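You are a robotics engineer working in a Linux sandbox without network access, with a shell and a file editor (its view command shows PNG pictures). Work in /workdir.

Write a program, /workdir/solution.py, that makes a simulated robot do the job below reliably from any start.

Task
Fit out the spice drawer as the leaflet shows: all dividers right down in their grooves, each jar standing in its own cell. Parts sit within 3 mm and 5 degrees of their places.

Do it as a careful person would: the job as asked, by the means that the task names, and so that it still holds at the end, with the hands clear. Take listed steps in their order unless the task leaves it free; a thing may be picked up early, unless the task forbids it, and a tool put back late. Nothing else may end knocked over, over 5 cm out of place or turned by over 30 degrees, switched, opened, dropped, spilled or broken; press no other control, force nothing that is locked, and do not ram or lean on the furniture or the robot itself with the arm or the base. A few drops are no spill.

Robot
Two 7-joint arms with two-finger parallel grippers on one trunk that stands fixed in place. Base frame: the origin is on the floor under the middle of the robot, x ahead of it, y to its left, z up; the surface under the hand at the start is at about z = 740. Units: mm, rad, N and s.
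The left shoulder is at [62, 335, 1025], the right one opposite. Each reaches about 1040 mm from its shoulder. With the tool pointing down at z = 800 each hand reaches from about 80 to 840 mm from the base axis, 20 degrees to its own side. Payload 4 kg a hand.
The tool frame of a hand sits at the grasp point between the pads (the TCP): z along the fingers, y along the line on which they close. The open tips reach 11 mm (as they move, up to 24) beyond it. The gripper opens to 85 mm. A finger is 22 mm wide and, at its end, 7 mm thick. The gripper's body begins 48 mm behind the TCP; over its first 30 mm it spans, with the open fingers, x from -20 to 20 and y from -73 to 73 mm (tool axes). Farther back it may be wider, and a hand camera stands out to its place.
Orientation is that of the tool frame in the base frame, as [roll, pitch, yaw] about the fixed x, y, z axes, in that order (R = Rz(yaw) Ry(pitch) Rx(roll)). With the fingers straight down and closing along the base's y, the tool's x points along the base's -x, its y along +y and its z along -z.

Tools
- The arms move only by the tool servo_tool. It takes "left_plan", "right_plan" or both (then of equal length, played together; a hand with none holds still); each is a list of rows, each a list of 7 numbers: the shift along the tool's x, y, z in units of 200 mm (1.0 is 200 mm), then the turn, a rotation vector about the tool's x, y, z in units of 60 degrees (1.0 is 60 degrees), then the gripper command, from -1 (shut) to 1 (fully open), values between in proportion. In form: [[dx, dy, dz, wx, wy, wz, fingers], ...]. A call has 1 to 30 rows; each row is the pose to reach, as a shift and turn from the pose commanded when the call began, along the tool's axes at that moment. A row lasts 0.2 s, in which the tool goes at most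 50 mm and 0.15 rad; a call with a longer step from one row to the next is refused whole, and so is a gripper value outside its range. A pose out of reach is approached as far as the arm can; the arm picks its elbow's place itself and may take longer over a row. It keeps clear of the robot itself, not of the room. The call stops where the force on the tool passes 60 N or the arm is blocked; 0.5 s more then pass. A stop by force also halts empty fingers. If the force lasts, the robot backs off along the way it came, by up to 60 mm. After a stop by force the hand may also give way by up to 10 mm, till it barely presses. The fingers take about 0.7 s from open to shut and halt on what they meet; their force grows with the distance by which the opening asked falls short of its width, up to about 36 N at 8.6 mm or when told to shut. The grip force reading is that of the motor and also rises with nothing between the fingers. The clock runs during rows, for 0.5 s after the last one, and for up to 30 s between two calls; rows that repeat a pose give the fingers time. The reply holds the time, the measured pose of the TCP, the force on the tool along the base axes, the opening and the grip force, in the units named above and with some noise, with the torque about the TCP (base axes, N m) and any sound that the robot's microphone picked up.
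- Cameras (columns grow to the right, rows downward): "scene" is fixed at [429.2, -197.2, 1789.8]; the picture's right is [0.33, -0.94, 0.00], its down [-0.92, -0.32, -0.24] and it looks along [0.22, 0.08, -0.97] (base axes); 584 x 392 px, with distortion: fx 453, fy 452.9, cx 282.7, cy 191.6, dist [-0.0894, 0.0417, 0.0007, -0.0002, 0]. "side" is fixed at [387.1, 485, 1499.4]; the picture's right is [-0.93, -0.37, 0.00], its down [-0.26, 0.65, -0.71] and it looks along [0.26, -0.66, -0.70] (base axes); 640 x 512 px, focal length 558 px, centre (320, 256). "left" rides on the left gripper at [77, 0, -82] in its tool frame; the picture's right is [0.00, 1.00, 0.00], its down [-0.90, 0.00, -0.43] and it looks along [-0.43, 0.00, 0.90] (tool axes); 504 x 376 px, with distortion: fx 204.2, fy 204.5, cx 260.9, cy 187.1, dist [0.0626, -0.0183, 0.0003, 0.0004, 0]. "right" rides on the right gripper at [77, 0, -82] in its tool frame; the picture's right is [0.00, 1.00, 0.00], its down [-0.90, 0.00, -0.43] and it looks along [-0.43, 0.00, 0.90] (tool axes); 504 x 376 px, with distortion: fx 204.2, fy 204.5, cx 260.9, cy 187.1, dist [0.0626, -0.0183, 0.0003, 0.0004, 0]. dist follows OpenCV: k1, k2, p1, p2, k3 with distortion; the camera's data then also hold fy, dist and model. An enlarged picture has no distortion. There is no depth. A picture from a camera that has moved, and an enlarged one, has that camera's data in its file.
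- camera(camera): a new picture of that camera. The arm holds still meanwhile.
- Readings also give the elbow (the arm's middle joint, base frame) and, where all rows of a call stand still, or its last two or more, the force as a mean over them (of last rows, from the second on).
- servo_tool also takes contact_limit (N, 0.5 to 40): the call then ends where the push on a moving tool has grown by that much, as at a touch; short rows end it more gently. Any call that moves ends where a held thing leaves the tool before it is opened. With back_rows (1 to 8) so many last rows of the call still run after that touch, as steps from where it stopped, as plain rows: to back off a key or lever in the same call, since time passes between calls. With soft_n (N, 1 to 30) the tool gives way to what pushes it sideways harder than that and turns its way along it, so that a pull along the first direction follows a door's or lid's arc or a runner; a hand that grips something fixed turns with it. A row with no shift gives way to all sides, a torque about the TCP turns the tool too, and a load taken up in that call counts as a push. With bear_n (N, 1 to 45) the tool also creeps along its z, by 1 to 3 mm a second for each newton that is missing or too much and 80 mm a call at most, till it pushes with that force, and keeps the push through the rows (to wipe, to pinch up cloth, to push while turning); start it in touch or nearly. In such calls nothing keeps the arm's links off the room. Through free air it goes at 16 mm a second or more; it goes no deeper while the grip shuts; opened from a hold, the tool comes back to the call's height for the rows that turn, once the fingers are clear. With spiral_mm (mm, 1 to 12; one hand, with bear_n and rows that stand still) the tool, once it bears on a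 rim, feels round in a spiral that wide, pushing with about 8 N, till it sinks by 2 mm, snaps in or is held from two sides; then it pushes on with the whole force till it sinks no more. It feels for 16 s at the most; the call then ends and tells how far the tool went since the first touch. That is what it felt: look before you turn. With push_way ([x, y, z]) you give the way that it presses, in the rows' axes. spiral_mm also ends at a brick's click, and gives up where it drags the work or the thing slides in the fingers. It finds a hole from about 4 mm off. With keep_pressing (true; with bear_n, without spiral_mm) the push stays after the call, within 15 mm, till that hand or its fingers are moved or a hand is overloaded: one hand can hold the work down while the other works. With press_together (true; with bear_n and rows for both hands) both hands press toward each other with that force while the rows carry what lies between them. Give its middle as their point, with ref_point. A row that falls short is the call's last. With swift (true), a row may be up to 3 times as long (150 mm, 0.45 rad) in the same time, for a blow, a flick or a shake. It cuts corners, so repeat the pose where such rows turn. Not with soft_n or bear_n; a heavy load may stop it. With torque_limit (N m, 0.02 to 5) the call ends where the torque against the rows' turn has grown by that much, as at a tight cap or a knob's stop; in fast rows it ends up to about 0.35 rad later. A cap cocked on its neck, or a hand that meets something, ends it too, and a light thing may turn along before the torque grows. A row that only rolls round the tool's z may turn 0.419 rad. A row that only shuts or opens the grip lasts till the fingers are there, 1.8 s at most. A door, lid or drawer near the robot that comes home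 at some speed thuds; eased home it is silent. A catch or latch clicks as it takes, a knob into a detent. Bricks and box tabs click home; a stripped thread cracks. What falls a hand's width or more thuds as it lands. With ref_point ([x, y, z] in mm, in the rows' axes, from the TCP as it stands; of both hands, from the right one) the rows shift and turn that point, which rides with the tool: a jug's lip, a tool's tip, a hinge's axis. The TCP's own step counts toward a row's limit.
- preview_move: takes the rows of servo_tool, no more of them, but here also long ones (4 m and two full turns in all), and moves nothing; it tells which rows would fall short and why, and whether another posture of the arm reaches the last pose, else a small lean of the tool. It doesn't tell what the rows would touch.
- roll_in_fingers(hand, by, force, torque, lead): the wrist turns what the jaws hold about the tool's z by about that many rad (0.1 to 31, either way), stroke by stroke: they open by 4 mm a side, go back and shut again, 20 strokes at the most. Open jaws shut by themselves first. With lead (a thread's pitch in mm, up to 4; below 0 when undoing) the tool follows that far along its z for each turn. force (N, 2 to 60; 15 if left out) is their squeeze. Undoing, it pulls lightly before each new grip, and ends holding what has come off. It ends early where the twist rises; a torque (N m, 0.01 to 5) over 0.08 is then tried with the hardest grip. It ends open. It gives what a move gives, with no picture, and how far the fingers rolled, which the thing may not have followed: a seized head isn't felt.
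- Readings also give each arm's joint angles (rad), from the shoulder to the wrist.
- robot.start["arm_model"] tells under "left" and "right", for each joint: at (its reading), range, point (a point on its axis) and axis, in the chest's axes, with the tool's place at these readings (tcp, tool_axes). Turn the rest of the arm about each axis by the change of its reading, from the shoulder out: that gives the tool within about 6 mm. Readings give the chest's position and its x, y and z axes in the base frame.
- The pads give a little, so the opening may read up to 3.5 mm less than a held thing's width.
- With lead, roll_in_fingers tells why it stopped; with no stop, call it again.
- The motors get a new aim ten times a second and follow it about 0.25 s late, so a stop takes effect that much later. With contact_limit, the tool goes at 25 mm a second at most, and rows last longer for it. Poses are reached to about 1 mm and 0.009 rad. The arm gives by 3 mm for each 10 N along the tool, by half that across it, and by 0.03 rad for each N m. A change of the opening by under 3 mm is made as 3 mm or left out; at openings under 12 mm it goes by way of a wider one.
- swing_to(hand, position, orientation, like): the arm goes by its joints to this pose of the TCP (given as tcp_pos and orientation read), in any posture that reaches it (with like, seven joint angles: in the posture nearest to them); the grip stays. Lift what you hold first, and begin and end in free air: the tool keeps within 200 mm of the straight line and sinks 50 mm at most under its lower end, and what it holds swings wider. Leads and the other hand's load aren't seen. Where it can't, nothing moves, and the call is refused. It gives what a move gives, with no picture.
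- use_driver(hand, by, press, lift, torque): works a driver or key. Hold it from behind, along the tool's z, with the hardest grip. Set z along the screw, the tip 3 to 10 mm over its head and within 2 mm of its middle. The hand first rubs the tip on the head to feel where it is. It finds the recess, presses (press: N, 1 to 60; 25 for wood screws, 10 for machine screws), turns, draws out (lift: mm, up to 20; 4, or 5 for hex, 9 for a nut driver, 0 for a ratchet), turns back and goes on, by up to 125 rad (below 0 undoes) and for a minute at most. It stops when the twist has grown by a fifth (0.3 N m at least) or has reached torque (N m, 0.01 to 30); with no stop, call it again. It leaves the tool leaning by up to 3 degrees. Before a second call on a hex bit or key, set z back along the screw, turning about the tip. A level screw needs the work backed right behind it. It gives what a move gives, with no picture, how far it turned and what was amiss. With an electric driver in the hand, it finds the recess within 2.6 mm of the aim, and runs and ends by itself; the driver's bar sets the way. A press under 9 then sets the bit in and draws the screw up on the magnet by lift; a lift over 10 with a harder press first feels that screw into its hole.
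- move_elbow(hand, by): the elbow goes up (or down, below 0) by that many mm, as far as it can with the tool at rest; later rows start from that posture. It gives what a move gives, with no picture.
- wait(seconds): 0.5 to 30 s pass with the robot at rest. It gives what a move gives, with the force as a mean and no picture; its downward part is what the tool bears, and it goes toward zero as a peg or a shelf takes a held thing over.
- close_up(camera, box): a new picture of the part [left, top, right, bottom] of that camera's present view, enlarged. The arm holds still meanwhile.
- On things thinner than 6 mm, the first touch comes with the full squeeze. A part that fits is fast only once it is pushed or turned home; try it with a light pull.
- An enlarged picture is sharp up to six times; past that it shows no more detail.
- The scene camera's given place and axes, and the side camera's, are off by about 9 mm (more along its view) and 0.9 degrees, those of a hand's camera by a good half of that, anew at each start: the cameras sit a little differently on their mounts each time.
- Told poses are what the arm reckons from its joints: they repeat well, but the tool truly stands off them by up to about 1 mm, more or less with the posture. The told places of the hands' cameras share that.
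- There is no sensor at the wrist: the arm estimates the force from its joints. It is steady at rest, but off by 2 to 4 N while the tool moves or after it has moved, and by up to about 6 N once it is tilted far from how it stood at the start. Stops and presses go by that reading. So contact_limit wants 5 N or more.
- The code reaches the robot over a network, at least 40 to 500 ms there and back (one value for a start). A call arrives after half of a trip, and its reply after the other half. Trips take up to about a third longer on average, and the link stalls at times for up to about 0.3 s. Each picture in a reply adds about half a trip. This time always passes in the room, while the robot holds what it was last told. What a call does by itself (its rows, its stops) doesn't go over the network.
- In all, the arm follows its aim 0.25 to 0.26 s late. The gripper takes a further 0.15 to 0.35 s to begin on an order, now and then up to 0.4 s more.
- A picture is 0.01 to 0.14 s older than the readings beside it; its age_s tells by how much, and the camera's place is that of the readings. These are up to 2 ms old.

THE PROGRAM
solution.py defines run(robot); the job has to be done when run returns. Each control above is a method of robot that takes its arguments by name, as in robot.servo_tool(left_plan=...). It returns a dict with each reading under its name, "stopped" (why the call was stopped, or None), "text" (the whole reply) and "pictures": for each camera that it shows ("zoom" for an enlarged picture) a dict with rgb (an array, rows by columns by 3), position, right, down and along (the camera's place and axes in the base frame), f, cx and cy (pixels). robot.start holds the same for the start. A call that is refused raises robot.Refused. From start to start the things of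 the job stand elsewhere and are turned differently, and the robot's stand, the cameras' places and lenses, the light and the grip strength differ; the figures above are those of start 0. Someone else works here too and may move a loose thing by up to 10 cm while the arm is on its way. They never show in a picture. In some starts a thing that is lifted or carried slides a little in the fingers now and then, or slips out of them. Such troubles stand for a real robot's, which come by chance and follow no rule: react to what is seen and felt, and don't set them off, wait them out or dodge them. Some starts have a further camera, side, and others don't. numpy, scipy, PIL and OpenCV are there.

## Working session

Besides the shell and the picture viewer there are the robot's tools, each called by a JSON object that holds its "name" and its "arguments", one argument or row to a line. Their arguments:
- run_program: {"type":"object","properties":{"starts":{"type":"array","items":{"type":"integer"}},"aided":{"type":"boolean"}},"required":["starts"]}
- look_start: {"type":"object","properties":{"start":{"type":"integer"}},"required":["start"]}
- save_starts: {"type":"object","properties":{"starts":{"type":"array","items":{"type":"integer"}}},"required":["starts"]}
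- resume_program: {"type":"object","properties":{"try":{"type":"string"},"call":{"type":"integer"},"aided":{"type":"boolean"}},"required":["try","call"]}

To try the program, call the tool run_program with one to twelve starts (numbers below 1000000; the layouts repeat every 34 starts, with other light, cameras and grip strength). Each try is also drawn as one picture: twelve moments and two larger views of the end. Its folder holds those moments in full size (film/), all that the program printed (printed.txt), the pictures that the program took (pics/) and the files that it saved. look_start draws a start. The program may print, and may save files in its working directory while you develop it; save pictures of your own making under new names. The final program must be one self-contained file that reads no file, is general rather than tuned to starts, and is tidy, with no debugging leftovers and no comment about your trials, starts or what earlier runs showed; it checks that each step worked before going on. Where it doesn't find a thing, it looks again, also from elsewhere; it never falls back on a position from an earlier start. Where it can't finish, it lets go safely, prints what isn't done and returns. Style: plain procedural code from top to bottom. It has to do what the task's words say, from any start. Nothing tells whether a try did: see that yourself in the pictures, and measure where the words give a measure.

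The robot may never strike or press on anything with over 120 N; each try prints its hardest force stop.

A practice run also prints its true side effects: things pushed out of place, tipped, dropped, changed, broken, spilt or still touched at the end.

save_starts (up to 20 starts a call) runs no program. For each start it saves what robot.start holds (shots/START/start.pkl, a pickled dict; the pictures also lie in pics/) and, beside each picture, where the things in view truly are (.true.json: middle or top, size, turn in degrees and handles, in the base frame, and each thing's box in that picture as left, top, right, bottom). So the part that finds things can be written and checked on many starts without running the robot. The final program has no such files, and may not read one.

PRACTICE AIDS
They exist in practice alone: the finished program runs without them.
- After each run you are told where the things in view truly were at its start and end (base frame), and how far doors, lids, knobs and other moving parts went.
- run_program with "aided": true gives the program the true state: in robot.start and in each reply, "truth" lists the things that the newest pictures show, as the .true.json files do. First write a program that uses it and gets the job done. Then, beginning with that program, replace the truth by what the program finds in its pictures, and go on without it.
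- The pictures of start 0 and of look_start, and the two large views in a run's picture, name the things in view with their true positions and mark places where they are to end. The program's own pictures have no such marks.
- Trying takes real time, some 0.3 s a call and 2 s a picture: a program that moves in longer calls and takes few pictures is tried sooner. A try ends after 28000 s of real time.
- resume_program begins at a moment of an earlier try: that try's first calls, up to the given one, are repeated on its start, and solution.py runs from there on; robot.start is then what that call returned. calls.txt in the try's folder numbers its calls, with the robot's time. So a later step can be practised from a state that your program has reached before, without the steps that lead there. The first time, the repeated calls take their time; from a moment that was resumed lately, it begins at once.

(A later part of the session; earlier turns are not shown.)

```bash
cd /workdir && cat src/c_move.py src/d_find.py
```

```text
# ---------------------------------------------------------------- moving

def told_pose(job, hand):
    pose = frame(job["now"][hand + "_tcp_pos"])
    pose[:3, :3] = Rotation.from_euler("xyz", job["now"][hand + "_orientation"]).as_matrix()
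    return pose


def width_of(job, hand):
    return job["now"][hand + "_gripper_width"]


def play(job, hand, poses, **options):
    """One call of servo_tool through these poses. Returns why it stopped, or None."""
    rows = []
    for pose in poses:
        step = inverse(job["aim"][hand]) @ pose
        row = [*step[:3, 3] / 200, *turn_of(step) / (np.pi / 3), 2 * job["jaws"][hand] / OPEN - 1]
        rows.append([float(value) for value in row])
    job["now"] = job["robot"].servo_tool(**{hand + "_plan": rows}, **options)
    distance, angle = gap_between(told_pose(job, hand), poses[-1])
    astray = distance > 20 or angle > 0.1 or "out of reach" in job["now"]["text"]
    stopped = job["now"]["stopped"] or ("the arm fell short" if astray else None)
    job["aim"][hand] = told_pose(job, hand) if stopped else poses[-1]
    dbg_move(job, hand, poses, options)  #DBG
    return stopped


def try_move(job, hand, *targets, step=35.0, **options):
    """Moves straight from target to target, `step` mm a row. Returns why it stopped early, or None."""
    poses = [job["aim"][hand]]
    for target in targets:
        start = poses[-1]
        distance, angle = gap_between(start, target)
        turn, count = turn_of(inverse(start) @ target), int(max(distance / step, angle / 0.12)) + 1
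        for share in np.arange(1, count + 1) / count:
            poses.append(frame(share * (target[:3, 3] - start[:3, 3])) @ start @ frame(turn=share * turn))
    for first in range(1, len(poses), 28):
        stopped = play(job, hand, poses[first:first + 28], **options)
        if stopped:
            return stopped
    return None


def move(job, hand, *targets, **options):
    stopped = try_move(job, hand, *targets, **options)
    if stopped:
        raise Setback(f"the {hand} hand did not get through its move ({stopped})")


def set_jaws(job, hand, opening):
    job["jaws"][hand] = opening
    play(job, hand, [job["aim"][hand]] * 3)


def settle(job, hand, target, points=((0, 0, 0),)):
    """Goes to a pose close by, in free air, and takes out what the arm misses it by at these points of the tool."""
    for _ in range(4):
        move(job, hand, target, step=10, contact_limit=15)
        if (np.abs(apply(inverse(target) @ told_pose(job, hand), points) - points) < (1.3, 0.7, 1.8)).all():
            break
        job["aim"][hand] = told_pose(job, hand)


def wrist_of(pose):
    return pose[..., :3, 3] - WRIST_TO_TCP * pose[..., :3, 2]


def wrist_distance(hand, pose):
    return np.linalg.norm(wrist_of(pose) - SHOULDER[hand], axis=-1)


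def reachable(hand, pose):
    """Whether the arm gets to a pose, or to each of a stack, with its elbow up and its fingers pointing down."""
    wrist, span = wrist_of(pose) - SHOULDER[hand], wrist_distance(hand, pose)
    out = np.hypot(wrist[..., 0], wrist[..., 1])
    sag = np.arccos(np.clip((span ** 2 + FOREARM ** 2 - UPPER_ARM ** 2) / (2 * span * FOREARM), -1, 1))
    slope = np.arctan2(wrist[..., 2], out) - sag
    bend = np.cos(slope) * (wrist[..., :2] * pose[..., :2, 2]).sum(-1) / out + np.sin(slope) * pose[..., 2, 2]
    return ((np.abs(yaw_of(pose)) < MAX_HEADING) & (span < WRIST_REACH) & (out > 250)
            & (bend > np.cos(WRIST_BEND)) & (pose[..., 2, 2] < -0.5))


def backed_off(tool, by):
    """The pose from which the fingers come onto a part: as straight above it as the slant of their pads allows."""
    way = np.array([0, 0, 1]) - tool[2, 1] * tool[:3, 1]
    return frame(by * way / np.linalg.norm(way)) @ tool


def within_reach(hand, pose):
    """The pose, drawn level toward the shoulder as far as the arm needs."""
    for _ in range(100):
        if wrist_distance(hand, pose) <= WRIST_REACH:
            break
        way = (SHOULDER[hand] - pose[:3, 3] + WRIST_TO_TCP * pose[:3, 2]) * (1, 1, 0)
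        pose = frame(4 * way / np.linalg.norm(way)) @ pose
    return pose


def way_to(job, hand, target, by_way_of=()):
    """Poses that lead up, over and down to the target, with the hand and what it holds clear of the kit.

    The heading never passes the robot's own side, where the last wrist joint has its stop.
    """
    start, path = [job["aim"][hand], *by_way_of][-1], list(by_way_of)
    count = 2 + int(np.abs(angles_of(target) - angles_of(start)).max() / 0.3 + gap_between(start, target)[0] / 200)
    for position, angles in zip(np.linspace(start[:3, 3], target[:3, 3], count),
                                np.linspace(angles_of(start), angles_of(target), count)):
        pose = hand_pose(position, *angles)
        lowest = apply(pose, gripper_points(OPEN))[:, 2].min()
        if job["holder"] == hand:
            lowest = min(lowest, lowest_of(job["held"][0], pose @ job["held"][1]))
        path.append(within_reach(hand, raised(pose, max(0, CLEAR_Z - lowest))))
    return [*path, target]


def parking_pose(hand):
    """Out at the hand's own side, out of the other's way and of the scene camera's view."""
    return hand_pose((400, SIDE[hand] * 620, 1050), SIDE[hand] * 0.3, 0.1)


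def is_twisted(job, hand):
    joints = np.array(job["now"][hand + "_joint angles"])
    return (np.abs(joints[[0, 2, 4]]).max() > 1.9 or joints[[1, 3, 5]].min() < 0.05
            or abs(yaw_of(job["aim"][hand])) > MAX_HEADING + 0.5)


def unwind(job, hand):
    """Swings an arm from high up to its parking place, into a posture in which its joints are far from their stops."""
    here, pose = job["aim"][hand], parking_pose(hand)
    x, y, z = here[:3, 3]
    away = (min(0, 500 - x), SIDE[hand] * max(0, 200 - SIDE[hand] * y), max(0, 1020 - z))
    if np.linalg.norm(away) > 30:
        try_move(job, hand, *way_to(job, hand, within_reach(hand, frame(away) @ here)))
    try:
        job["now"] = job["robot"].swing_to(hand=hand, position=pose[:3, 3].tolist(), like=EASY_POSTURE,
                                           orientation=Rotation.from_matrix(pose[:3, :3]).as_euler("xyz").tolist())
    except job["robot"].Refused:
        dbg("SWING REFUSED")  #DBG
        return
    job["aim"][hand] = told_pose(job, hand)
    dbg_move(job, hand, [pose], {"contact_limit": "swing"})  #DBG


def go_empty(job, hand, target):
    """Takes an empty hand to a pose, by way of its parking place if the arm has to be unwound."""
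    distance, angle = gap_between(job["aim"][hand], target)
    if distance < 25 and angle < 0.1:
        return
    job["jaws"][hand] = OPEN
    if is_twisted(job, hand) or try_move(job, hand, *way_to(job, hand, target)):
        unwind(job, hand)
        move(job, hand, *way_to(job, hand, target))


def park(job, hand):
    go_empty(job, hand, parking_pose(hand))


def viewing_pose(hand, point, heading, lean, distance, dip=0.3):
    """A pose in which the hand's camera has the point `dip` rad from the tool's z toward the fingers."""
    pose = hand_pose((0, 0, 0), heading, lean)
    target = apply(pose, np.array([77 - distance * np.sin(dip), 0, -82 + distance * np.cos(dip)]))
    return within_reach(hand, frame(point - target) @ pose)


def watch(job, hand):
    """Stands a hand off at its own side, from where its camera looks slantwise at what is held over the drawer."""
    heading = -SIDE[hand] + np.clip(wrap(yaw_of(job["drawer"]), np.pi / 2), -0.15, 0.15)
    go_empty(job, hand, viewing_pose(hand, apply(job["drawer"], (0, 0, WALL_TOP + 20)), heading, 0.85, 560, 0.0))


# ---------------------------------------------------------------- finding things

def look(job, camera, around=None, radius=0.0):
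    """A new view from a camera, enlarged to what lies within `radius` mm of the point `around` if that is given."""
    if around is None:
        reply = job["robot"].camera(camera=camera)
    else:
        lens = job["lens"][camera]
        lens = {**lens, "pose": told_pose(job, camera) @ lens["pose"] @ job["mount"][camera]}
        size = np.array(lens["inside"].shape[::-1])
        half = size * min(0.5, radius * lens["f"][0] / np.linalg.norm(around - lens["pose"][:3, 3]) / size[0])
        middle = np.clip(project(lens, around), half, size - half)
        reply = job["robot"].close_up(camera=camera, box=[int(value) for value in (*middle - half, *middle + half)])
    picture = reply["pictures"][camera if around is None else "zoom"]
    dbg_pic(job, camera, picture, reply)  #DBG
    hands = [part for hand in HANDS for part in gripper_boxes(told_pose(job, hand), width_of(job, hand))]
    return make_view(picture, job["mount"][camera], job["gains"][camera], hands)


def see_drawer(job, view, slack=(10, 10, 2, 0.005, 0.005, 0.05), boxes=(), anywhere=True):
    """The drawer's pose in a view, or None: first where it was last, then around there, then anywhere."""
    model, last = drawer_model(job["fitted"]), job["drawer"]
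    fits, rounds = [], []
    if last is not None:
        pose, share = fit_pose([view], model, last, slack, boxes)
        if share > 0.85:
            dbg_drawer(job, pose, share)  #DBG
            return pose
        rounds = [(last @ grid(spread(30, 6), spread(30, 6), z, 0, 0, spread(0.06, 0.03)), 6, 0.8)
                  for z in sorted(spread(slack[2], 6), key=abs)]
    if anywhere:
        rounds.append((grid(np.arange(400, 900, 12), spread(400, 12), MAT_Z, 0, 0, spread(np.pi, 0.087)), 12, 0.7))
    for poses, step, enough in rounds:
        if all(merit < enough for _, merit in fits):
            found = search([view], model, poses, np.array([0.7, 0.7, 0.3, 0, 0, 0.004]) * step, step)
            fits += fits_among([view], model, found, slack, boxes)
    pose, merit = fits_among([view], model, [max(fits, key=lambda fit: fit[1])[0]], slack, boxes)[0]
    dbg_drawer(job, pose, merit)  #DBG
    return pose if merit > 0.65 else None


def align_to_drawer(job, view, boxes=()):
    """Corrects a distant view's camera pose so that it has the drawer where that is known to be."""
    seen = see_drawer(job, view, (15, 15, 15, 0.01, 0.01, 0.05), boxes)
    if seen is None or gap_between(seen, job["drawer"])[0] > 15:
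        raise Setback("the other hand does not see the drawer where it should be")
    view["pose"] = job["drawer"] @ inverse(seen) @ view["pose"]


def level(drawer):
    x, y, rim = apply(drawer, (0, 0, WALL_TOP))
    return upright(x, y, np.clip(rim - WALL_TOP, MAT_Z - 2.5, MAT_Z + 2.5), yaw_of(drawer))


def over_drawer(job):
    return apply(job["drawer"], (0, 0, WALL_TOP))


def find_drawer(job):
    """Finds the drawer roughly with the scene camera or, failing that, from above with either hand."""
    for camera in ("scene", *HANDS):
        for hand in HANDS:
            park(job, hand)
        if camera in HANDS:
            go_empty(job, camera, viewing_pose(camera, np.array([650, 0, MAT_Z]), 0, 0.5, 420))
        seen = see_drawer(job, look(job, camera), (15, 15, 15, 0.01, 0.01, 0.05))
        if seen is not None:
            job["drawer"] = level(seen)
            return
    raise Setback("the drawer is not to be seen")


def measure_drawer(job, hand):
    """Takes the drawer's pose from close above it. Returns the view."""
    go_empty(job, hand, viewing_pose(hand, over_drawer(job), 0, 0.4, 240))
    view = look(job, hand)
    seen = see_drawer(job, view)
    if seen is None:
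        raise Setback("the drawer is not where it was")
    job["drawer"], job["measured by"] = level(seen), hand
    return view


def calibrate(job, hand):
    """Finds how a hand's camera sits on its mount and how it tints things, from several views of the drawer."""
    views, poses, model = [], [], drawer_model(job["fitted"])
    park(job, OTHER[hand])
    for heading, lean, distance in ((0, 25, 260), (80, 5, 215), (-10, 0, 200), (-100, 15, 215), (-60, 40, 215)):
        heading, lean = np.radians([SIDE[hand] * heading, lean])
        go_empty(job, hand, viewing_pose(hand, over_drawer(job), heading, lean, distance))
        view = look(job, hand)
        seen = see_drawer(job, view, (15, 15, 18, 0.012, 0.012, 0.05))
        if seen is not None:
            views.append(view)
            poses.append(seen)
            job["drawer"] = level(seen)
    if len(views) < 4:
        raise Setback(f"the {hand} camera does not see the drawer well")
    mount, drawer, miss = solve_mount(views, poses, model, job["drawer"])
    dbg("mount", hand, six(mount), six(drawer), miss)  #DBG
    if miss > 1.0:
        raise Setback(f"the views of the {hand} camera do not agree")
    job["mount"][hand], job["gains"][hand], job["drawer"] = mount, colour_gains(views, poses), level(drawer)
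    dbg("gains", job["gains"][hand])  #DBG
    job["calibrated"].add(hand)


def things_about(job, but=None):
    """All known parts as (kind, pose), without the loose one at `but`."""
    return ([(kind, job["drawer"] @ place) for kind, place in job["fitted"]]
            + [(kind, pose) for kind, pose in job["loose"] if pose is not but])


def steps_left(job):
    """The places that are still empty, in the leaflet's order."""
    return [(kind, place) for kind in KINDS for place in places_of(kind)
            if not any(name == kind and np.allclose(seat, place) for name, seat in job["fitted"])]


def missing_kinds(job):
    kinds = [kind for kind in KINDS for _ in places_of(kind)]
    for kind, _ in things_about(job):
        kinds.remove(kind)
    return kinds


def obstacles(job, but=None):
    return drawer_boxes(job["drawer"]) + [part_box(*thing) for thing in things_about(job, but)]


def in_the_open(job, kind, poses, leeway=0.0):
    """Those of the poses in which a part would not lie inside something that is known."""
    least = (14 if kind in JARS else 1.2) - leeway
    return poses[clearance(poses, body_points(kind), obstacles(job) + ground_boxes(job["home"][:3, 3])) > least]


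def standing_guesses(job, views, kind, middle):
    """Likely poses of a part that stands on the mat around `middle`."""
    step, turns = (7, 0) if kind in JARS else (9, spread(np.pi / 2, 0.07))
    top = job["drawer"][2, 3] + height_of(kind)
    poses = grid(middle[0] + spread(220, step), middle[1] + spread(220, step), top, 0, 0, turns)
    outside = np.abs(apply(inverse(job["drawer"]), poses[:, :3, 3])[:, :2]) > (HALF_U + 20, HALF_V + 20)
    wander = np.array([15 if kind in LENGTH else 6, 6, 1, 0, 0, 0.04])
    return search(views, model_of(kind), poses[outside.any(1)], wander, step, keep=3 * len(places_of(kind)))


def fallen_guesses(job, views, kind, middle):
    """Likely poses of a part that lies in any way around `middle`: jars by their colour, dividers by a long edge."""
    centre = upright(*middle[:2], job["drawer"][2, 3])
    if kind in JARS:
        spots = combined(centre, grid(spread(240, 9), spread(240, 9), np.arange(4, 150, 9), 0, 0, 0))
        votes = sum(colour_mask(view, kind)[pixel_index(view, project(view, spots[:, :3, 3]))] for view in views)
        spots = spots[(votes >= 2) & (distances(spots[:, :3, 3], obstacles(job)) > 8)]
        spots = spots[::1 + len(spots) // 4000]
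        axes = combined(grid(0, 0, 0, 0, 0, np.arange(0, 6.28, 0.35)), grid(0, 0, 0, 0, np.arange(0, 3.2, 0.39), 0))
        poses, wander = combined(spots, axes, frame((0, 0, 20))), (6, 6, 6, 0.2, 0.2, 0)
    else:
        edge = {**model_of(kind), "edges": np.array(line((-100, 0, 0), (100, 0, 0), spacing=16))}
        starts = combined(centre, grid(0, 0, 0, 0, 0, spread(np.pi / 2, 0.065)),
                          grid(spread(160, 40), spread(220, 9), np.arange(6, 120, 14), 0, 0, 0))
        edges = [search(views, edge, starts @ frame(turn=(0, slope, 0)), np.array([15, 5, 8, 0, 0.06, 0.04]), 8, keep=40)
                 for slope in spread(0.45, 0.11)]
        rolls = grid(spread(40, 20), 0, 0, np.arange(0, 6.28, 0.26), 0, 0)
        poses, wander = combined(np.concatenate(edges), rolls), (12, 3, 3, 0.15, 0.02, 0.02)
    poses = in_the_open(job, kind, poses, 3.7)
    return search(views, model_of(kind), poses, np.array(wander), 6, keep=25) if len(poses) else poses


def guesses_in(job, views, middle, guess_with):
    """First guesses at the missing parts, each as its kind, its pose and the views."""
    guesses = []
    for kind in dict.fromkeys(missing_kinds(job)):
        shifts = grid(spread(PITCH, PITCH) if kind in LENGTH else 0, 0, 0, 0, 0, 0)
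        flips = [np.eye(4), upside_down(kind)] if guess_with is fallen_guesses else np.eye(4)
        guesses += [(kind, pose, views) for pose in combined(guess_with(job, views, kind, middle), shifts, flips)]
    return guesses


def rate_guess(job, kind, pose, views):
    """Fits a guess to its views. Returns how sure it then is, and the guess. A part is seldom upside down."""
    model, boxes = model_of(kind), obstacles(job)
    if not len(in_the_open(job, kind, pose[None], 3)):
        return 0, (kind, pose, views)
    pose, merit = fits_among(views, model, [pose], (4, 4, 3, 0.06, 0.06 if kind in JARS else 0.02, 0.03), boxes)[0]
    merit = merit + 0.1 if kind in JARS else certainty(views, model, pose, boxes)
    return (merit - 0.25 * (pose[2, 2] < -0.5)) * len(in_the_open(job, kind, pose[None])), (kind, pose, views)


def note_parts(job, guesses, least):
    """Adds the surest guesses to the loose parts, while they are at least so sure. Returns the rest, the best first.

    Each part that is found may hide others of its kind, which are therefore rated anew.
    """
    rated, stale = [(1, guess) for guess in guesses], KINDS
    while True:
        rated = [rate_guess(job, *guess) if guess[0] in stale else (merit, guess)
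                 for merit, guess in rated if guess[0] in missing_kinds(job)]
        rated = sorted((rating for rating in rated if rating[0] > 0.4), key=lambda rating: -rating[0])
        if rated: dbg_part(job, "found" if rated[0][0] >= least else "   not", *rated[0][1][:2], rated[0][0])  #DBG
        if not rated or rated[0][0] < least:
            return [guess for _, guess in rated]
        kind, pose, _ = rated.pop(0)[1]
        job["loose"].append((kind, pose))
        stale = [kind]


def views_around(job, hand, point):
    """Three views of a point by one hand, from different sides, and from other ones after each setback."""
    park(job, OTHER[hand])
    views, swerve = [], 0.3 * np.sin(2 * job["setbacks"])
    for heading, lean in ((-0.9, 0.7), (0.9, 0.7), (0, 0.25)):
        go_empty(job, hand, viewing_pose(hand, point, SIDE[hand] * (heading + swerve), lean, 300, 0.2))
        views.append(look(job, hand))
    return views


def drawer_views(job, hand):
    """Two views of the drawer and what is in it: from above by this hand, and slantwise by the other."""
    watch(job, OTHER[hand])
    views = [measure_drawer(job, hand), look(job, OTHER[hand], over_drawer(job), 230)]
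    align_to_drawer(job, views[1])
    return views


def pose_in_place(job, views, kind, place):
    """A part's pose relative to its place, from what stands out of the drawer; None if it doesn't show there."""
    model, want = model_of(kind), job["drawer"] @ place
    model["edges"] = model["edges"][model["edges"][:, 0, 2] > (-25 if kind in JARS else -1)]
    hidden = drawer_boxes(job["drawer"]) + [part_box(name, job["drawer"] @ seat) for name, seat in job["fitted"]
                                            if not np.allclose(seat, place)]
    slack = (2, 2, 3, 0.003, 0.003, 0.003) if kind in JARS else (0.5, 0.5, 3, 0.003, 0.02, 0.003)
    play = (-1.5, 1.5) if kind in JARS else 0
    pose, merit = fits_among(views, model, want @ grid(play, play, (-1.5, 1.5), 0, 0, 0), slack, hidden)[0]
    dbg("  misfit", kind, six(inverse(want) @ pose), merit, true_err(job, kind, pose))  #DBG
    return inverse(want) @ pose if merit > 0.5 else None


def is_seated(job, views, kind, place):
    offset, ends = pose_in_place(job, views, kind, place), [(end * LENGTH.get(kind, 0) / 2, 0, 0) for end in (-1, 1)]
    return offset is not None and np.abs(apply(offset, ends) - ends).max() < SEATED


def look_for_strays(job, looks, doubtful):
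    """Searches the views for parts that lie in any way, and then looks again wherever one may be."""
    for views, middle in looks:
        doubtful += note_parts(job, guesses_in(job, views, middle, fallen_guesses), SURE + 0.1)[:20]
    doubtful = note_parts(job, doubtful, SURE + 0.1)
    for _ in range(3):
        if missing_kinds(job) and doubtful:
            middle = middle_of(*doubtful[0][:2])
            near = [np.linalg.norm(middle_of(*guess[:2]) - middle) < 100 for guess in doubtful]
            views = views_around(job, HANDS[int(middle[1] < job["home"][1, 3])], middle)
            guesses = [(kind, pose, views) for (kind, pose, _), is_near in zip(doubtful, near) if is_near]
            note_parts(job, guesses + guesses_in(job, views, middle, fallen_guesses), SURE - 0.01 * job["setbacks"])
            doubtful = [guess for guess, is_near in zip(doubtful, near) if not is_near]


def survey(job):
    """Finds all parts: standing beside the drawer, or else in their places, or else lying near or far."""
    job["loose"], looks, doubtful = [], [], []
    for hand in HANDS:
        middle = apply(job["home"], (0, 0, 40)) + (0, SIDE[hand] * 290, 0)
        if missing_kinds(job):
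            looks.append((views_around(job, hand, middle), middle))
            doubtful += note_parts(job, guesses_in(job, *looks[-1], standing_guesses), SURE)[:20]
    if missing_kinds(job):
        hand = HANDS[job["setbacks"] % 2]
        views = drawer_views(job, hand)
        for kind, place in steps_left(job):
            if kind in missing_kinds(job) and is_seated(job, views, kind, place):
                job["fitted"].append((kind, place))
    if missing_kinds(job):
        look_for_strays(job, [(views_around(job, hand, over_drawer(job)), over_drawer(job)), *looks], doubtful)
    for hand, aside in product(HANDS, (560, 150)):
        middle = apply(job["home"], (0, 0, 20)) + (-100, SIDE[hand] * aside, 0)
        if missing_kinds(job) and job["setbacks"] > 1:
            look_for_strays(job, [(views_around(job, hand, middle), middle)], [])


def look_closely(job, hand, kind, part):
    """Measures a loose part with the camera of the hand that is above it. Returns its new pose."""
    slack = (3, 3, 1, 0.003, 0.003, 0.003) if kind in JARS else (1, 2.5, 1, 0.005, 0.003, 0.015)
    seen, merit = fits_among([look(job, hand)], model_of(kind), [part], slack, obstacles(job, part))[0]
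    dbg_part(job, "close", kind, seen, merit)  #DBG
    if merit < 0.5:
        raise Setback(f"the {kind} part is not where it was")
    job["loose"] = [(name, seen if pose is part else pose) for name, pose in job["loose"]]
    return seen


def locate_held(job, views):
    """Measures how the part sits in the fingers, where it may have slid and turned. Returns its pose."""
    (kind, held), tool = job["held"], told_pose(job, job["holder"])
    model, pads, closing = model_of(kind), tool @ frame((0, 0, 10)), np.abs(held[1, :3])
    slack = np.r_[3 - 2 * closing, 0.005 + 0.025 * closing]
    slips = combined(pads, grid(spread(16, 4), 0, np.arange(-12, 33, 4), 0, spread(0.6, 0.035), 0),
                     inverse(pads) @ tool @ held)
    guesses = search(views, model, slips, np.r_[3 - 2.5 * closing, 0.002 + 0.02 * closing], 4)
    kept, moved = (fits_among(views, model, poses, slack, obstacles(job))[0] for poses in ([tool @ held], guesses))
    pose, merit = moved if moved[1] > kept[1] + 0.03 else kept
    dbg_held(job, job["holder"], kind, tool @ held, pose, kept[1], moved[1])  #DBG
    if merit < 0.45:
        raise Setback("it is not clear how the part sits in the fingers")
    job["held"] = kind, inverse(tool) @ pose
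    return pose


def work_views(job, hand, kind, pose):
    """Views by both hands of a part that this hand has over or in the drawer.

    The drawer's pose is renewed too, if the hand sees enough of it past the part.
    """
    own, hidden = look(job, hand), [part_box(kind, pose)]
    drawer = see_drawer(job, own, boxes=hidden, anywhere=False)
    if drawer is not None:
        job["drawer"] = level(drawer)
    watch(job, OTHER[hand])
    slantwise = look(job, OTHER[hand], (over_drawer(job) + middle_of(kind, pose)) / 2, 250)
    align_to_drawer(job, slantwise, hidden)
    return [own, slantwise]


def measure_held(job, hand):
    kind, held = job["held"]
    return locate_held(job, work_views(job, hand, kind, told_pose(job, hand) @ held))
```

```bash
cd /workdir && cat src/e_plan.py
```

```text
# ---------------------------------------------------------------- planning

def tips_at(position, lean, width, heading=0.0):
    """The tool's pose that has the ends of the fingers, shut to `width`, at this position."""
    return hand_pose(position, heading, lean) @ frame((0, 0, -tip_depth(width)))


@lru_cache
def top_grips(kind):
    """Ways to hold a part for putting it in, the best first, each as its cost and the tool's pose in the part's frame."""
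    offsets = {"long": {0: 0, -54: 9, 54: 9, -27: 7, 27: 7, -76: 18, 76: 18},
               "short": {27: 0, -27: 2, -81: 18, 81: 18}}.get(kind, {0: 0})
    sinks = {31: 0, 19: 14} if kind in JARS else {36: 0, 30: 6, 24: 16, 16: 36, 11: 46, 7: 75}
    leans = {0: 18, 10: 9, 15: 4, 20: 0, 25: 3, 30: 8, 35: 15, 40: 23, 45: 33}
    grips, width = [], width_in(kind, np.eye(4))
    for lean, sink, offset in product(leans, sinks, offsets):
        angle = np.radians(lean)
        grip = tips_at((offset + sink * np.tan(angle) / 2, 0, -sink), angle, width)
        if apply(grip, [(-20, 0, -50), (-38, 0, -85)])[:, 2].min() > 12:
            grips.append((leans[lean] + sinks[sink] + offsets[offset], grip))
    return sorted(grips, key=lambda grip: grip[0])


@lru_cache
def side_grips(kind):
    """Ways to hold a part that lies, likewise: a divider by its long edges, a jar by its lower half."""
    if kind in JARS:
        side, width = frame((0, 0, -64), (0, np.pi / 2, 0)), 2 * JAR_RADIUS
        offsets, sinks = (0, -10), {14: 0, 8: 5, 3: 14}
    else:
        side, width = frame((0, 0, -DIVIDER_HEIGHT / 2), (np.pi / 2, 0, 0)), DIVIDER_HEIGHT
        offsets, sinks = spread(LENGTH[kind] / 2 - 20, 13.5), {20: 0, 11: 4, 2.8: 14}
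    grips = []
    for lean, sink, offset, heading in product(spread(0.7, 0.23), sinks, offsets, (0, np.pi)):
        grip = side @ tips_at((offset, 0, 11 * abs(np.sin(lean)) - sink), lean, width, heading)
        grips.append((sinks[sink] + 0.15 * abs(offset) + (60 if sink < 5 else 20) * abs(lean), grip))
    return sorted(grips, key=lambda grip: grip[0])


def hover_of(kind, grip):
    """How far above its seat a part is let go: the fingers on a jar stop at the rim, and it slides down its cell."""
    room = JAR_HEIGHT - ENTRY + apply(grip, gripper_points(2 * JAR_RADIUS))[:, 2].min()
    return 5.5 - room if kind in JARS and room < 2.5 else 0.0


@lru_cache
def turns_of(kind):
    """The turns about its upright that leave a part's shape as it is."""
    return grid(0, 0, 0, 0, 0, np.radians(np.arange(0, 360, 15 if kind in JARS else 180)))


def best_turn(job, hand, kind, grip, pose, boxes, opened_by):
    """The cost, and the turn of a part at `pose`, with which a grip suits the hand best; None if none does."""
    tools, best = pose @ turns_of(kind) @ grip, None
    lift, ground = max(CLEAR_Z - lowest_of(kind, pose), 20), min(job["drawer"][2, 3], lowest_of(kind, pose) + 1)
    boxes = [*boxes, box(np.eye(4), (0, -2000, 0), (2000, 2000, ground - GRAZE))]
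    points = np.concatenate([gripper_points(width_in(kind, grip) + more) for more in (0, opened_by)])
    costs = 0.02 * wrist_distance(hand, tools) + np.abs(yaw_of(tools)) + 30 * np.abs(tools[:, 2, 1])
    costs[~(reachable(hand, tools) & reachable(hand, raised(tools, lift)))] = np.inf
    for index in np.argsort(costs):
        if costs[index] < (best[0] if best else np.inf):
            room = clearance(np.array([backed_off(tools[index], by) for by in (0, 20, 45)]), points, boxes).min()
            cost = costs[index] + 4 * max(0, 5.5 - room) + 15 * sum(
                gap_between(tools[index], tool)[0] < 12 and gap_between(tools[index], tool)[1] < 0.2
                for tool in job["failed"])
            if room > 1.5 and (best is None or cost < best[0]):
                best = cost, turns_of(kind)[index]
    return best


def best_put(job, hand, kind, grip, place, boxes):
    return best_turn(job, hand, kind, grip, raised(job["drawer"] @ place, hover_of(kind, grip)), boxes, 8)


def plan_direct(job, kind, part, place):
    """The easiest way for one hand to take a part to its place, or None."""
    boxes, best = obstacles(job, part), None
    for (cost, grip), hand in product(top_grips(kind), HANDS):
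        cost += 12 * is_across(job, hand, part)
        if best is None or cost + 20 < best["cost"]:
            pick = best_turn(job, hand, kind, grip, part, boxes, PICK_PLAY)
            put = pick and best_put(job, hand, kind, grip, place, boxes)
            if put and (best is None or cost + put[0] + pick[0] < best["cost"]):
                best = {"cost": cost + put[0] + pick[0], "hand": hand, "kind": kind, "part": part,
                        "grip": pick[1] @ grip, "goal": place @ put[1] @ inverse(pick[1])}
    return best


def is_across(job, hand, part):
    return SIDE[hand] * (part - job["drawer"])[1, 3] < -60


def hands_apart(kind, first, second):
    """How far two hands on one part stay from each other, while the second comes and the first goes."""
    openings = [width_in(kind, grip) + HANDOVER_PLAY for grip in (first, second)]
    coming, going = (combined(grip, grid(0, 0, (0, -25, -50), 0, 0, 0)) for grip in (second, first))
    return min(clearance(coming, gripper_points(openings[1]), gripper_boxes(first, openings[0])).min(),
               clearance(going, gripper_points(openings[0]), gripper_boxes(second, openings[1])).min())


def plan_meeting(job, giver, kind, first, second):
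    """The cost, and the part's pose over the drawer, at which the other hand best takes it over; or None."""
    taker = OTHER[giver]
    slants = np.array([hand_pose((0, 0, 0), *angles)
                       for angles in product(spread(1.6, 0.2), spread(0.9, 0.15), spread(0.9, 0.15))])
    poses = slants[slants[:, 2, 2] < -0.55] @ inverse(second)
    poses = poses[(poses @ first)[:, 2, 2] < -0.55]
    poses[:, :3, 3] -= middle_of(kind, poses)
    poses[:, 2, 3] += CLEAR_Z + 15 - lowest_of(kind, poses)
    shifts = grid((0, -50, -100), spread(60, 60), 0, 0, 0, 0)
    poses = combined(frame(job["drawer"][:3, 3] * (1, 1, 0)), shifts, poses)
    gives, takes = poses @ first, poses @ second
    apart = SIDE[giver] * (wrist_of(gives) - wrist_of(takes))[:, 1]
    costs = (0.05 * np.linalg.norm((middle_of(kind, poses) - job["drawer"][:3, 3])[:, :2], axis=1) - 0.05 * apart
             + sum(60 * (1 + tools[:, 2, 2]) ** 2 + 3 * yaw_of(tools) ** 2 for tools in (gives, takes)))
    fine = apart > 220
    for hand, tools in ((giver, gives), (taker, takes)):
        fine &= reachable(hand, tools) & reachable(hand, tools @ frame((0, 0, -110)))
        fine[fine] = apply(tools[fine], gripper_points(OPEN))[:, :, 2].min(1) > CLEAR_Z - 10
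    return (costs[fine].min(), poses[fine][costs[fine].argmin()]) if fine.any() else None


def plan_handover(job, kind, part, place):
    """The easiest way for one hand to lift a part that lies, and for the other to take it over and put it in."""
    boxes, options = obstacles(job, part), []
    grips = side_grips(kind) + [(cost, upside_down(kind) @ grip) for cost, grip in top_grips(kind)[:60]]
    for giver in HANDS:
        picks, puts = [], []
        for cost, grip in grips:
            pick = best_turn(job, giver, kind, grip, part, boxes, PICK_PLAY)
            picks += [(cost + pick[0] + 12 * is_across(job, giver, part), pick[1] @ grip)] if pick else []
        for cost, grip in top_grips(kind):
            put = best_put(job, OTHER[giver], kind, grip, place, boxes)
            puts += [(cost + put[0], turn @ grip, place @ put[1] @ inverse(turn))
                     for turn in (turns_of(kind)[::3 if kind in JARS else 1] if put else ())]
        options += [(pick[0] + put[0], giver, pick[1], *put[1:]) for pick, put in product(picks, puts)]
    plans = []
    for cost, giver, first, second, goal in sorted(options, key=lambda option: option[0])[:3000]:
        meeting = hands_apart(kind, first, second) > 10 and plan_meeting(job, giver, kind, first, second)
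        if meeting:
            plans.append({"cost": 100 + cost + meeting[0], "hand": giver, "kind": kind, "part": part, "grip": first,
                          "meeting": meeting[1], "second": second, "goal": goal})
        if len(plans) == 30:
            break
    return min(plans, key=lambda plan: plan["cost"], default=None)


def is_astray(job, kind, pose):
    """Whether a loose part does not simply stand on the mat."""
    return pose[2, 2] < np.cos(0.08) or lowest_of(kind, pose) > job["drawer"][2, 3] + 6


def plan_step(job, kind, place):
    """The easiest way to fill a place with a loose part of its kind, or None. One that is astray goes first."""
    parts = [part for name, part in job["loose"] if name == kind]
    astray = [part for part in parts if is_astray(job, kind, part)]
    for planner, some in ((plan_direct, astray), (plan_handover, astray), (plan_direct, parts)):
        plans = [plan for plan in (planner(job, kind, part, place) for part in some) if plan]
        if plans:
            return min(plans, key=lambda plan: plan["cost"])
    return None


def cost_of_rest(job):
    """The cost of the hardest step that is left, and much more for each step that can't be done."""
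    job, costs, hopeless = {**job, "fitted": list(job["fitted"])}, [0], 0
    for kind, place in steps_left(job):
        plan = plan_step(job, kind, place)
        hopeless += plan is None
        if plan:
            costs.append(plan["cost"])
            job["loose"] = [(name, pose) for name, pose in job["loose"] if pose is not plan["part"]]
            job["fitted"].append((kind, place))
    return max(costs) + 100 * hopeless


def drawer_outline():
    along, u, v = np.linspace(-1, 1, 13), HALF_U + WALL, HALF_V + WALL
    points = [*product(along * u, [v]), *product((-u, u), along * HALF_V),
              *product(along * PANEL_HALF, (PANEL_BACK, PANEL_FRONT)), (0, PANEL_FRONT - 22)]
    return np.array([(x, y, 45) for x, y in points])


def plan_drawer(job):
    """Where the drawer should stand for the rest of the job: as it is, or nearer the robot and between the racks."""
    cost, best = cost_of_rest(job), job["drawer"]
    racks = [part_box(*thing) for thing in job["stands"]]
    for distance in range(0, 136, 15):
        if cost < 56 + 0.1 * distance:
            break
        stands = [frame((-distance, aside, 0)) @ job["drawer"] for aside in (0, -10, 10, -20, 20, -30, 30)]
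        stand = max(stands, key=lambda pose: min(clearance(pose, drawer_outline(), racks), 38))
        if gap_between(stand, job["drawer"])[0] > 12 and stand[0, 3] > job["home"][0, 3] - 140:
            trial = cost_of_rest({**job, "drawer": stand}) + 6 + 0.1 * distance
            if trial < cost:
                cost, best = trial, stand
    return best
```

```bash
cd /workdir && cat src/g_job.py
```

```text
# ---------------------------------------------------------------- the drawer

def plan_push(job, way):
    """The hand, its pose and its opening with which two fingers against a wall slide the drawer along `way`."""
    sides = [job["drawer"] @ upright(0, 0, WALL_TOP - 15, quarter * np.pi / 2) for quarter in range(4)]
    ahead = int(np.argmax([side[:3, 0] @ way for side in sides]))
    behind = (ahead + 2) % 4
    inner, opening = (HALF_V, OPEN) if ahead % 2 else (HALF_U, 52.0)
    outer = -PANEL_FRONT if behind == 3 else inner + WALL
    options = []
    for hand, face, lean, flip in product(HANDS, (inner, -outer), (0, 0.15, 0.3), (0, np.pi)):
        pose = sides[ahead] @ hand_pose((face - 11 - 15 * lean - PUSH_GAP, 0, 0), flip, lean)
        pose = pose @ frame((0, 0, -tip_depth(opening)))
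        ends = pose, frame(way) @ pose
        room = min(clearance(pose, gripper_points(opening), obstacles(job)),
                   clearance(ends[1], gripper_points(opening), [part_box(*part) for part in job["loose"]]))
        if room > 3 and reachable(hand, raised(np.array(ends), 40)).all():
            options.append((wrist_distance(hand, pose) + 400 * lean + 100 * (face < 0), hand, pose, opening))
    if not options:
        raise Setback("no hand can slide the drawer")
    return min(options, key=lambda option: option[0])[1:] + (sides[ahead][:3, 0],)


def slide_drawer(job, stand, tolerance):
    """Slides the drawer over the mat to within `tolerance` of a stand."""
    for _ in range(5):
        way = (stand - job["drawer"])[:3, 3] * (1, 1, 0)
        if np.linalg.norm(way) < tolerance:
            return
        hand, pose, opening, ahead = plan_push(job, way)
        along = way @ ahead * ahead
        aside = (way - along) * min(1, 0.3 * np.linalg.norm(along) / (np.linalg.norm(way - along) + 1e-6))
        park(job, OTHER[hand])
        before = job["drawer"]
        measure_drawer(job, hand)
        if gap_between(before, job["drawer"])[0] < 4:
            go_empty(job, hand, raised(pose, 40))
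            set_jaws(job, hand, opening)
            if not try_move(job, hand, pose, step=10, contact_limit=10):
                touching = frame((PUSH_GAP + 1) * ahead) @ pose
                try_move(job, hand, touching, frame(along + aside + PUSH_GIVE * ahead) @ touching, step=5, contact_limit=30)
                move(job, hand, frame(-5 * ahead) @ told_pose(job, hand))
                job["drawer"] = frame((told_pose(job, hand) - pose)[:3, 3] * (1, 1, 0)) @ job["drawer"]
            move(job, hand, within_reach(hand, raised(job["aim"][hand], 60)), step=15)
            measure_drawer(job, hand)
    raise Setback("the drawer does not slide to where it should")


# ---------------------------------------------------------------- fitting a part

def grips(job, hand, kind, grip):
    """Whether the fingers have halted at the width of the part."""
    return max(0, width_in(kind, grip) - SQUEEZE) + 1.3 < width_of(job, hand) < width_in(kind, grip) + 3


def is_holding(job):
    return job["holder"] is not None and grips(job, job["holder"], *job["held"])


def close_on(job, hand, kind, part, grip):
    """Brings the open jaws round a part and shuts them. If that fails, the same grip is shunned from then on."""
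    tool = part @ grip
    job["failed"].append(tool)
    move(job, hand, tool, step=10, contact_limit=10)
    set_jaws(job, hand, max(0, width_in(kind, grip) - SQUEEZE))
    if not grips(job, hand, kind, grip):
        raise Setback("the fingers have missed the part")
    job["failed"].pop()
    shift = (inverse(told_pose(job, hand)) @ tool)[:3, 3] * (1, 0, 1)
    job["holder"], job["held"] = hand, (kind, frame(shift) @ inverse(grip))


def pick_up(job, plan):
    """Takes a loose part, looking on the way down whether it is still there, and lifts it off."""
    hand, kind, part, grip = (plan[key] for key in ("hand", "kind", "part", "grip"))
    (park if is_across(job, hand, part) or is_astray(job, kind, part) else watch)(job, OTHER[hand])
    go_empty(job, hand, within_reach(hand, backed_off(part @ grip, 110)))
    part = look_closely(job, hand, kind, part)
    set_jaws(job, hand, width_in(kind, grip) + PICK_PLAY)
    settle(job, hand, backed_off(part @ grip, 55))
    part = look_closely(job, hand, kind, part)
    close_on(job, hand, kind, part, grip)
    job["loose"], job["taken_from"] = [(name, pose) for name, pose in job["loose"] if pose is not part], part
    move(job, hand, raised(part @ grip, 25), step=12)


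def low_road(job, hand):
    """Poses that take a held jar low over the mat up to the drawer: one that falls from high up rolls away."""
    kind, held = job["held"]
    height = lowest_of(kind, job["aim"][hand] @ held) - MAT_Z
    if kind not in JARS or height > JAR_LIFT:
        return []
    start = raised(job["aim"][hand], JAR_LIFT - height)
    way = (job["drawer"] - start)[:3, 3] * (1, 1, 0)
    poses = np.array([frame(share * way) @ start for share in np.linspace(0, 1, 50)])
    room = np.minimum(clearance(poses, gripper_points(2 * JAR_RADIUS), obstacles(job)),
                      clearance(poses @ held, body_points(kind), obstacles(job)) - JAR_RADIUS)
    free = (room > min(room[0] - 1, 18)) & reachable(hand, poses) & reachable(hand, raised(poses, 90))
    return [start, poses[max(free.argmin() - 1, 0)]]


def hand_over(job, plan):
    """Passes the held part, above the drawer, to the other hand, which takes it by its top."""
    giver, taker, kind, grip = plan["hand"], OTHER[plan["hand"]], plan["kind"], plan["second"]
    move(job, giver, *way_to(job, giver, plan["meeting"] @ plan["grip"], low_road(job, giver)))
    go_empty(job, taker, plan["meeting"] @ grip @ frame((0, 0, -110)))
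    set_jaws(job, taker, width_in(kind, grip) + HANDOVER_PLAY)
    part = locate_held(job, [look(job, hand) for hand in HANDS])
    if hands_apart(kind, inverse(job["held"][1]), grip) < 4 or not reachable(taker, part @ grip):
        raise Setback("the other hand cannot take the part as it is held")
    settle(job, taker, part @ grip @ frame((0, 0, -60)))
    close_on(job, taker, kind, locate_held(job, [look(job, hand) for hand in HANDS]), grip)
    set_jaws(job, giver, width_of(job, giver) + HANDOVER_PLAY)
    move(job, giver, job["aim"][giver] @ frame((0, 0, -90)), step=15)
    park(job, giver)
    watch(job, giver)


def seat_for(job, hand, goal):
    """The hand's pose at which the part, as it now sits in the fingers, is home."""
    kind, held = job["held"]
    seat = job["drawer"] @ goal @ inverse(held)
    lowest = raised(seat, hover_of(kind, inverse(held)))
    if (clearance(lowest, gripper_points(width_in(kind, held)), obstacles(job)) < -1
            or abs(yaw_of(seat)) > MAX_HEADING + 0.5 or wrist_distance(hand, raised(seat, ENTRY)) > WRIST_REACH + 12):
        raise Setback("the part cannot be put in as it is held")
    return seat


def line_up(job, hand, goal):
    """Brings the held part exactly over its place, just above the drawer's rim."""
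    kind, was_close = job["held"][0], False
    ends = [(end * LENGTH.get(kind, 0) / 2, 0, -height_of(kind)) for end in (-1, 1)]
    for _ in range(6):
        pose = measure_held(job, hand)
        seat = seat_for(job, hand, goal)
        miss = np.abs(apply(inverse(job["drawer"] @ goal) @ pose, ends) - ends)
        job["aim"][hand] = told_pose(job, hand)
        if miss[:, :2].max() > 8:
            high = raised(seat, CLEAR_Z - MAT_Z - FLOOR)
            move(job, hand, raised(job["aim"][hand], max(0, CLEAR_Z - apply(pose, ends)[:, 2].min())), high, step=20)
            was_close = False
            continue
        settle(job, hand, raised(seat, ENTRY + 7), apply(job["held"][1], ends))
        if was_close:
            return
        was_close = True
    raise Setback("the part does not come to rest over its place")


def press_home(job, hand, seat):
    """Pushes the held part down until it bears, or as far as the fingers fit. Returns whether it has got there."""
    hover = hover_of(job["held"][0], inverse(job["held"][1]))
    for aside in (0, 0, 1, -1):
        across = frame(aside * seat[:3, 1])
        try_move(job, hand, across @ raised(seat, hover or -9), step=5, contact_limit=13)
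        short_by = (told_pose(job, hand) - seat)[2, 3] - hover
        dbg("  pressed", short_by, hover)  #DBG
        if short_by < 2.5 or not is_holding(job):
            break
    return short_by < 3.5 and is_holding(job)


def put_in(job, hand, goal):
    """Lowers the held part into its place, checking that it has entered before it is pushed on."""
    kind = job["held"][0]
    for _ in range(4):
        line_up(job, hand, goal)
        try_move(job, hand, raised(job["aim"][hand], -19 if kind in LENGTH else -27), step=2.5, contact_limit=20)
        pose = measure_held(job, hand)
        offset = inverse(job["drawer"] @ goal) @ pose
        dbg("  mouth", six(offset))  #DBG
        if offset[2, 3] < ENTRY - 4 and np.linalg.norm(offset[:2, 3]) < 4 and offset[2, 2] > np.cos(0.035):
            job["aim"][hand] = told_pose(job, hand)
            seat = seat_for(job, hand, goal)
            if press_home(job, hand, seat):
                return
        rise = job["drawer"][2, 3] + FLOOR + ENTRY + 25 - (told_pose(job, hand) @ job["held"][1])[2, 3] + height_of(kind)
        move(job, hand, raised(told_pose(job, hand), rise), step=10)
    raise Setback("the part does not go home")


def release(job, hand):
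    try_move(job, hand, raised(told_pose(job, hand), 0.5))
    set_jaws(job, hand, min(OPEN, width_of(job, hand) + 9))
    if job["holder"] == hand:
        job["holder"] = job["held"] = None


def withdraw(job, hand):
    try_move(job, hand, backed_off(job["aim"][hand], 55), step=15)


def centre_jar(job, hand, kind, place):
    """Takes a jar that stands off the middle of its cell, between the open fingers, again and sets it right."""
    for _ in range(3):
        offset = pose_in_place(job, work_views(job, hand, kind, job["drawer"] @ place), kind, place)
        if offset is None or np.linalg.norm(offset[:2, 3]) < 1.3 or abs(offset[2, 3]) > SEATED:
            return
        held = inverse(told_pose(job, hand)) @ job["drawer"] @ place @ frame(offset[:3, 3])
        held[1, 3] = 0
        job["aim"][hand] = told_pose(job, hand)
        set_jaws(job, hand, 2 * JAR_RADIUS - SQUEEZE)
        job["holder"], job["held"] = hand, (kind, held)
        seat = job["drawer"] @ place @ inverse(held)
        settle(job, hand, raised(seat, 3))
        try_move(job, hand, raised(job["aim"][hand], -9), step=2, contact_limit=6)
        release(job, hand)


def put_down(job):
    """Stands the held part where one of its kind stood, or else lays it where it was taken from or where it is."""
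    hand, (kind, held) = job["holder"], job["held"]
    spots = np.array([pose for name, pose in job["stands"] if name == kind]).reshape(-1, 4, 4)
    spots = sorted(in_the_open(job, kind, spots, -12), key=lambda spot: gap_between(spot, job["taken_from"])[0])
    for spot in [*spots, job["taken_from"]]:
        choice = best_turn(job, hand, kind, inverse(held), spot, obstacles(job), 8)
        if choice:
            above = raised(spot @ choice[1] @ inverse(held), 35)
            if not try_move(job, hand, *way_to(job, hand, above)):
                settle(job, hand, above)
            break
    height = lowest_of(kind, told_pose(job, hand) @ held) - TABLE_Z
    try_move(job, hand, raised(job["aim"][hand], -height - 5), step=5, contact_limit=10)
    release(job, hand)
    withdraw(job, hand)


def fit_part(job, kind, place):
    """Fills one place with a loose part of its kind."""
    plan = plan_step(job, kind, place)
    if plan is None:
        raise Setback(f"no {kind} part can be taken to its place")
    job["tag"] = "pick " + kind; dbg_plan(job, plan)  #DBG
    hand = OTHER[plan["hand"]] if "meeting" in plan else plan["hand"]
    if job["measured by"] != hand:
        watch(job, OTHER[hand])
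        measure_drawer(job, hand)
    pick_up(job, plan)
    if "meeting" in plan:
        job["tag"] = "pass " + kind  #DBG
        hand_over(job, plan)
    job["tag"] = "held " + kind  #DBG
    above = raised(seat_for(job, hand, plan["goal"]), CLEAR_Z - MAT_Z - FLOOR)
    dbg_inject(job, hand, kind, above)  #DBG
    move(job, hand, *way_to(job, hand, above, low_road(job, hand)))
    put_in(job, hand, plan["goal"])
    release(job, hand)
    if kind in JARS:
        job["tag"] = "centre " + kind  #DBG
        centre_jar(job, hand, kind, place)
    withdraw(job, hand)
    job["tag"] = "after " + kind  #DBG
    if not is_seated(job, drawer_views(job, hand), kind, place):
        raise Setback(f"the {kind} part does not sit in its place")
    job["fitted"].append((kind, place))
    if len(job["fitted"]) > job["most fitted"]:
        job["most fitted"], job["setbacks"] = len(job["fitted"]), 0
    dbg_seated(job, kind, place)  #DBG


# ---------------------------------------------------------------- the job

def new_job(robot):
    job = {"robot": robot, "now": robot.start, "jaws": dict.fromkeys(HANDS, OPEN), "setbacks": 0, "most fitted": 0, "failed": [],
           "drawer": None, "measured by": None, "home": None, "stands": [], "loose": [], "fitted": [], "holder": None, "held": None,
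           "mount": dict.fromkeys((*HANDS, "scene"), np.eye(4)), "calibrated": set(),
           "gains": dict.fromkeys((*HANDS, "scene"), np.ones(3)),
           "lens": {hand: make_view(robot.start["pictures"][hand]) for hand in HANDS}}
    job["aim"] = {hand: told_pose(job, hand) for hand in HANDS}
    for hand in HANDS:
        job["lens"][hand]["pose"] = inverse(job["aim"][hand]) @ job["lens"][hand]["pose"]
    dbg_start(job)  #DBG
    return job


def clear_hands(job):
    """Puts down what is held, and takes both hands off the work and out to the sides."""
    if not is_holding(job):
        job["holder"] = job["held"] = None
    for hand in HANDS:
        if hand != job["holder"] and job["jaws"][hand] < OPEN:
            release(job, hand)
            withdraw(job, hand)
            park(job, hand)
    if job["holder"] is not None:
        put_down(job)
    for hand in HANDS:
        park(job, hand)


def take_stock(job):
    """Finds the drawer and all parts afresh."""
    job["tag"] = "find"  #DBG
    find_drawer(job)
    job["tag"] = "calib"  #DBG
    if len(job["calibrated"]) == len(HANDS):
        hand = HANDS[job["setbacks"] % 2]
        park(job, OTHER[hand])
        measure_drawer(job, hand)
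    for hand in HANDS:
        if hand not in job["calibrated"]:
            calibrate(job, hand)
    if job["home"] is None:
        job["home"] = job["drawer"]
    job["tag"] = "survey"  #DBG
    survey(job)
    dbg("missing", missing_kinds(job))  #DBG
    job["stands"] += [(kind, pose) for kind, pose in job["loose"] if not is_astray(job, kind, pose)
                      and all(gap_between(pose, other)[0] > 20 for _, other in job["stands"])]


def check_drawer(job):
    """Looks from both sides whether every part sits in its place.

    One that doesn't is to be fitted again, unless it is a long divider, which the short ones hold down.
    """
    job["tag"] = "check"  #DBG
    doubtful = job["fitted"]
    for hand in HANDS:
        if doubtful:
            views = drawer_views(job, hand)
            doubtful = [step for step in doubtful if not is_seated(job, views, *step)]
    if doubtful:
        job["fitted"] = [step for step in job["fitted"]
                         if step[0] == "long" or all(step is not other for other in doubtful)]
        raise Setback(f"a {doubtful[0][0]} part does not sit in its place")


def fit_out(job):
    """Does what is left of the job, beginning with a fresh look at everything."""
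    clear_hands(job)
    take_stock(job)
    job["tag"] = "slide"  #DBG
    if not missing_kinds(job) and not any(is_astray(job, *part) for part in job["loose"]):
        slide_drawer(job, plan_drawer(job), 10)
    while steps_left(job):
        fit_part(job, *steps_left(job)[0])
    job["tag"] = "back"  #DBG
    slide_drawer(job, job["home"], 25)
    check_drawer(job)
    clear_hands(job)


def slide_back(job):
    if job["home"] is not None:
        slide_drawer(job, job["home"], 25)


def attempt(job, work):
    """Does a piece of work. Returns whether it got through."""
    try:
        work(job)
    except (Setback, job["robot"].Refused) as trouble:
        print(f"Setback: {trouble}.")
        dbg_trouble(job)  #DBG
        job["setbacks"] += 1
        return False
    return True


def run(robot):
    job = new_job(robot)
    while job["setbacks"] < MAX_SETBACKS:
        if attempt(job, fit_out):
            print("The drawer is fitted out.")
            dbg_dump(job)  #DBG
            return
    if attempt(job, clear_hands):
        attempt(job, slide_back)
    attempt(job, clear_hands)
    left = [kind + (" jar" if kind in JARS else " divider") for kind, _ in steps_left(job)]
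    print("Not done:", ", ".join(left) or "sliding the drawer back and checking it")
    dbg_dump(job)  #DBG
```

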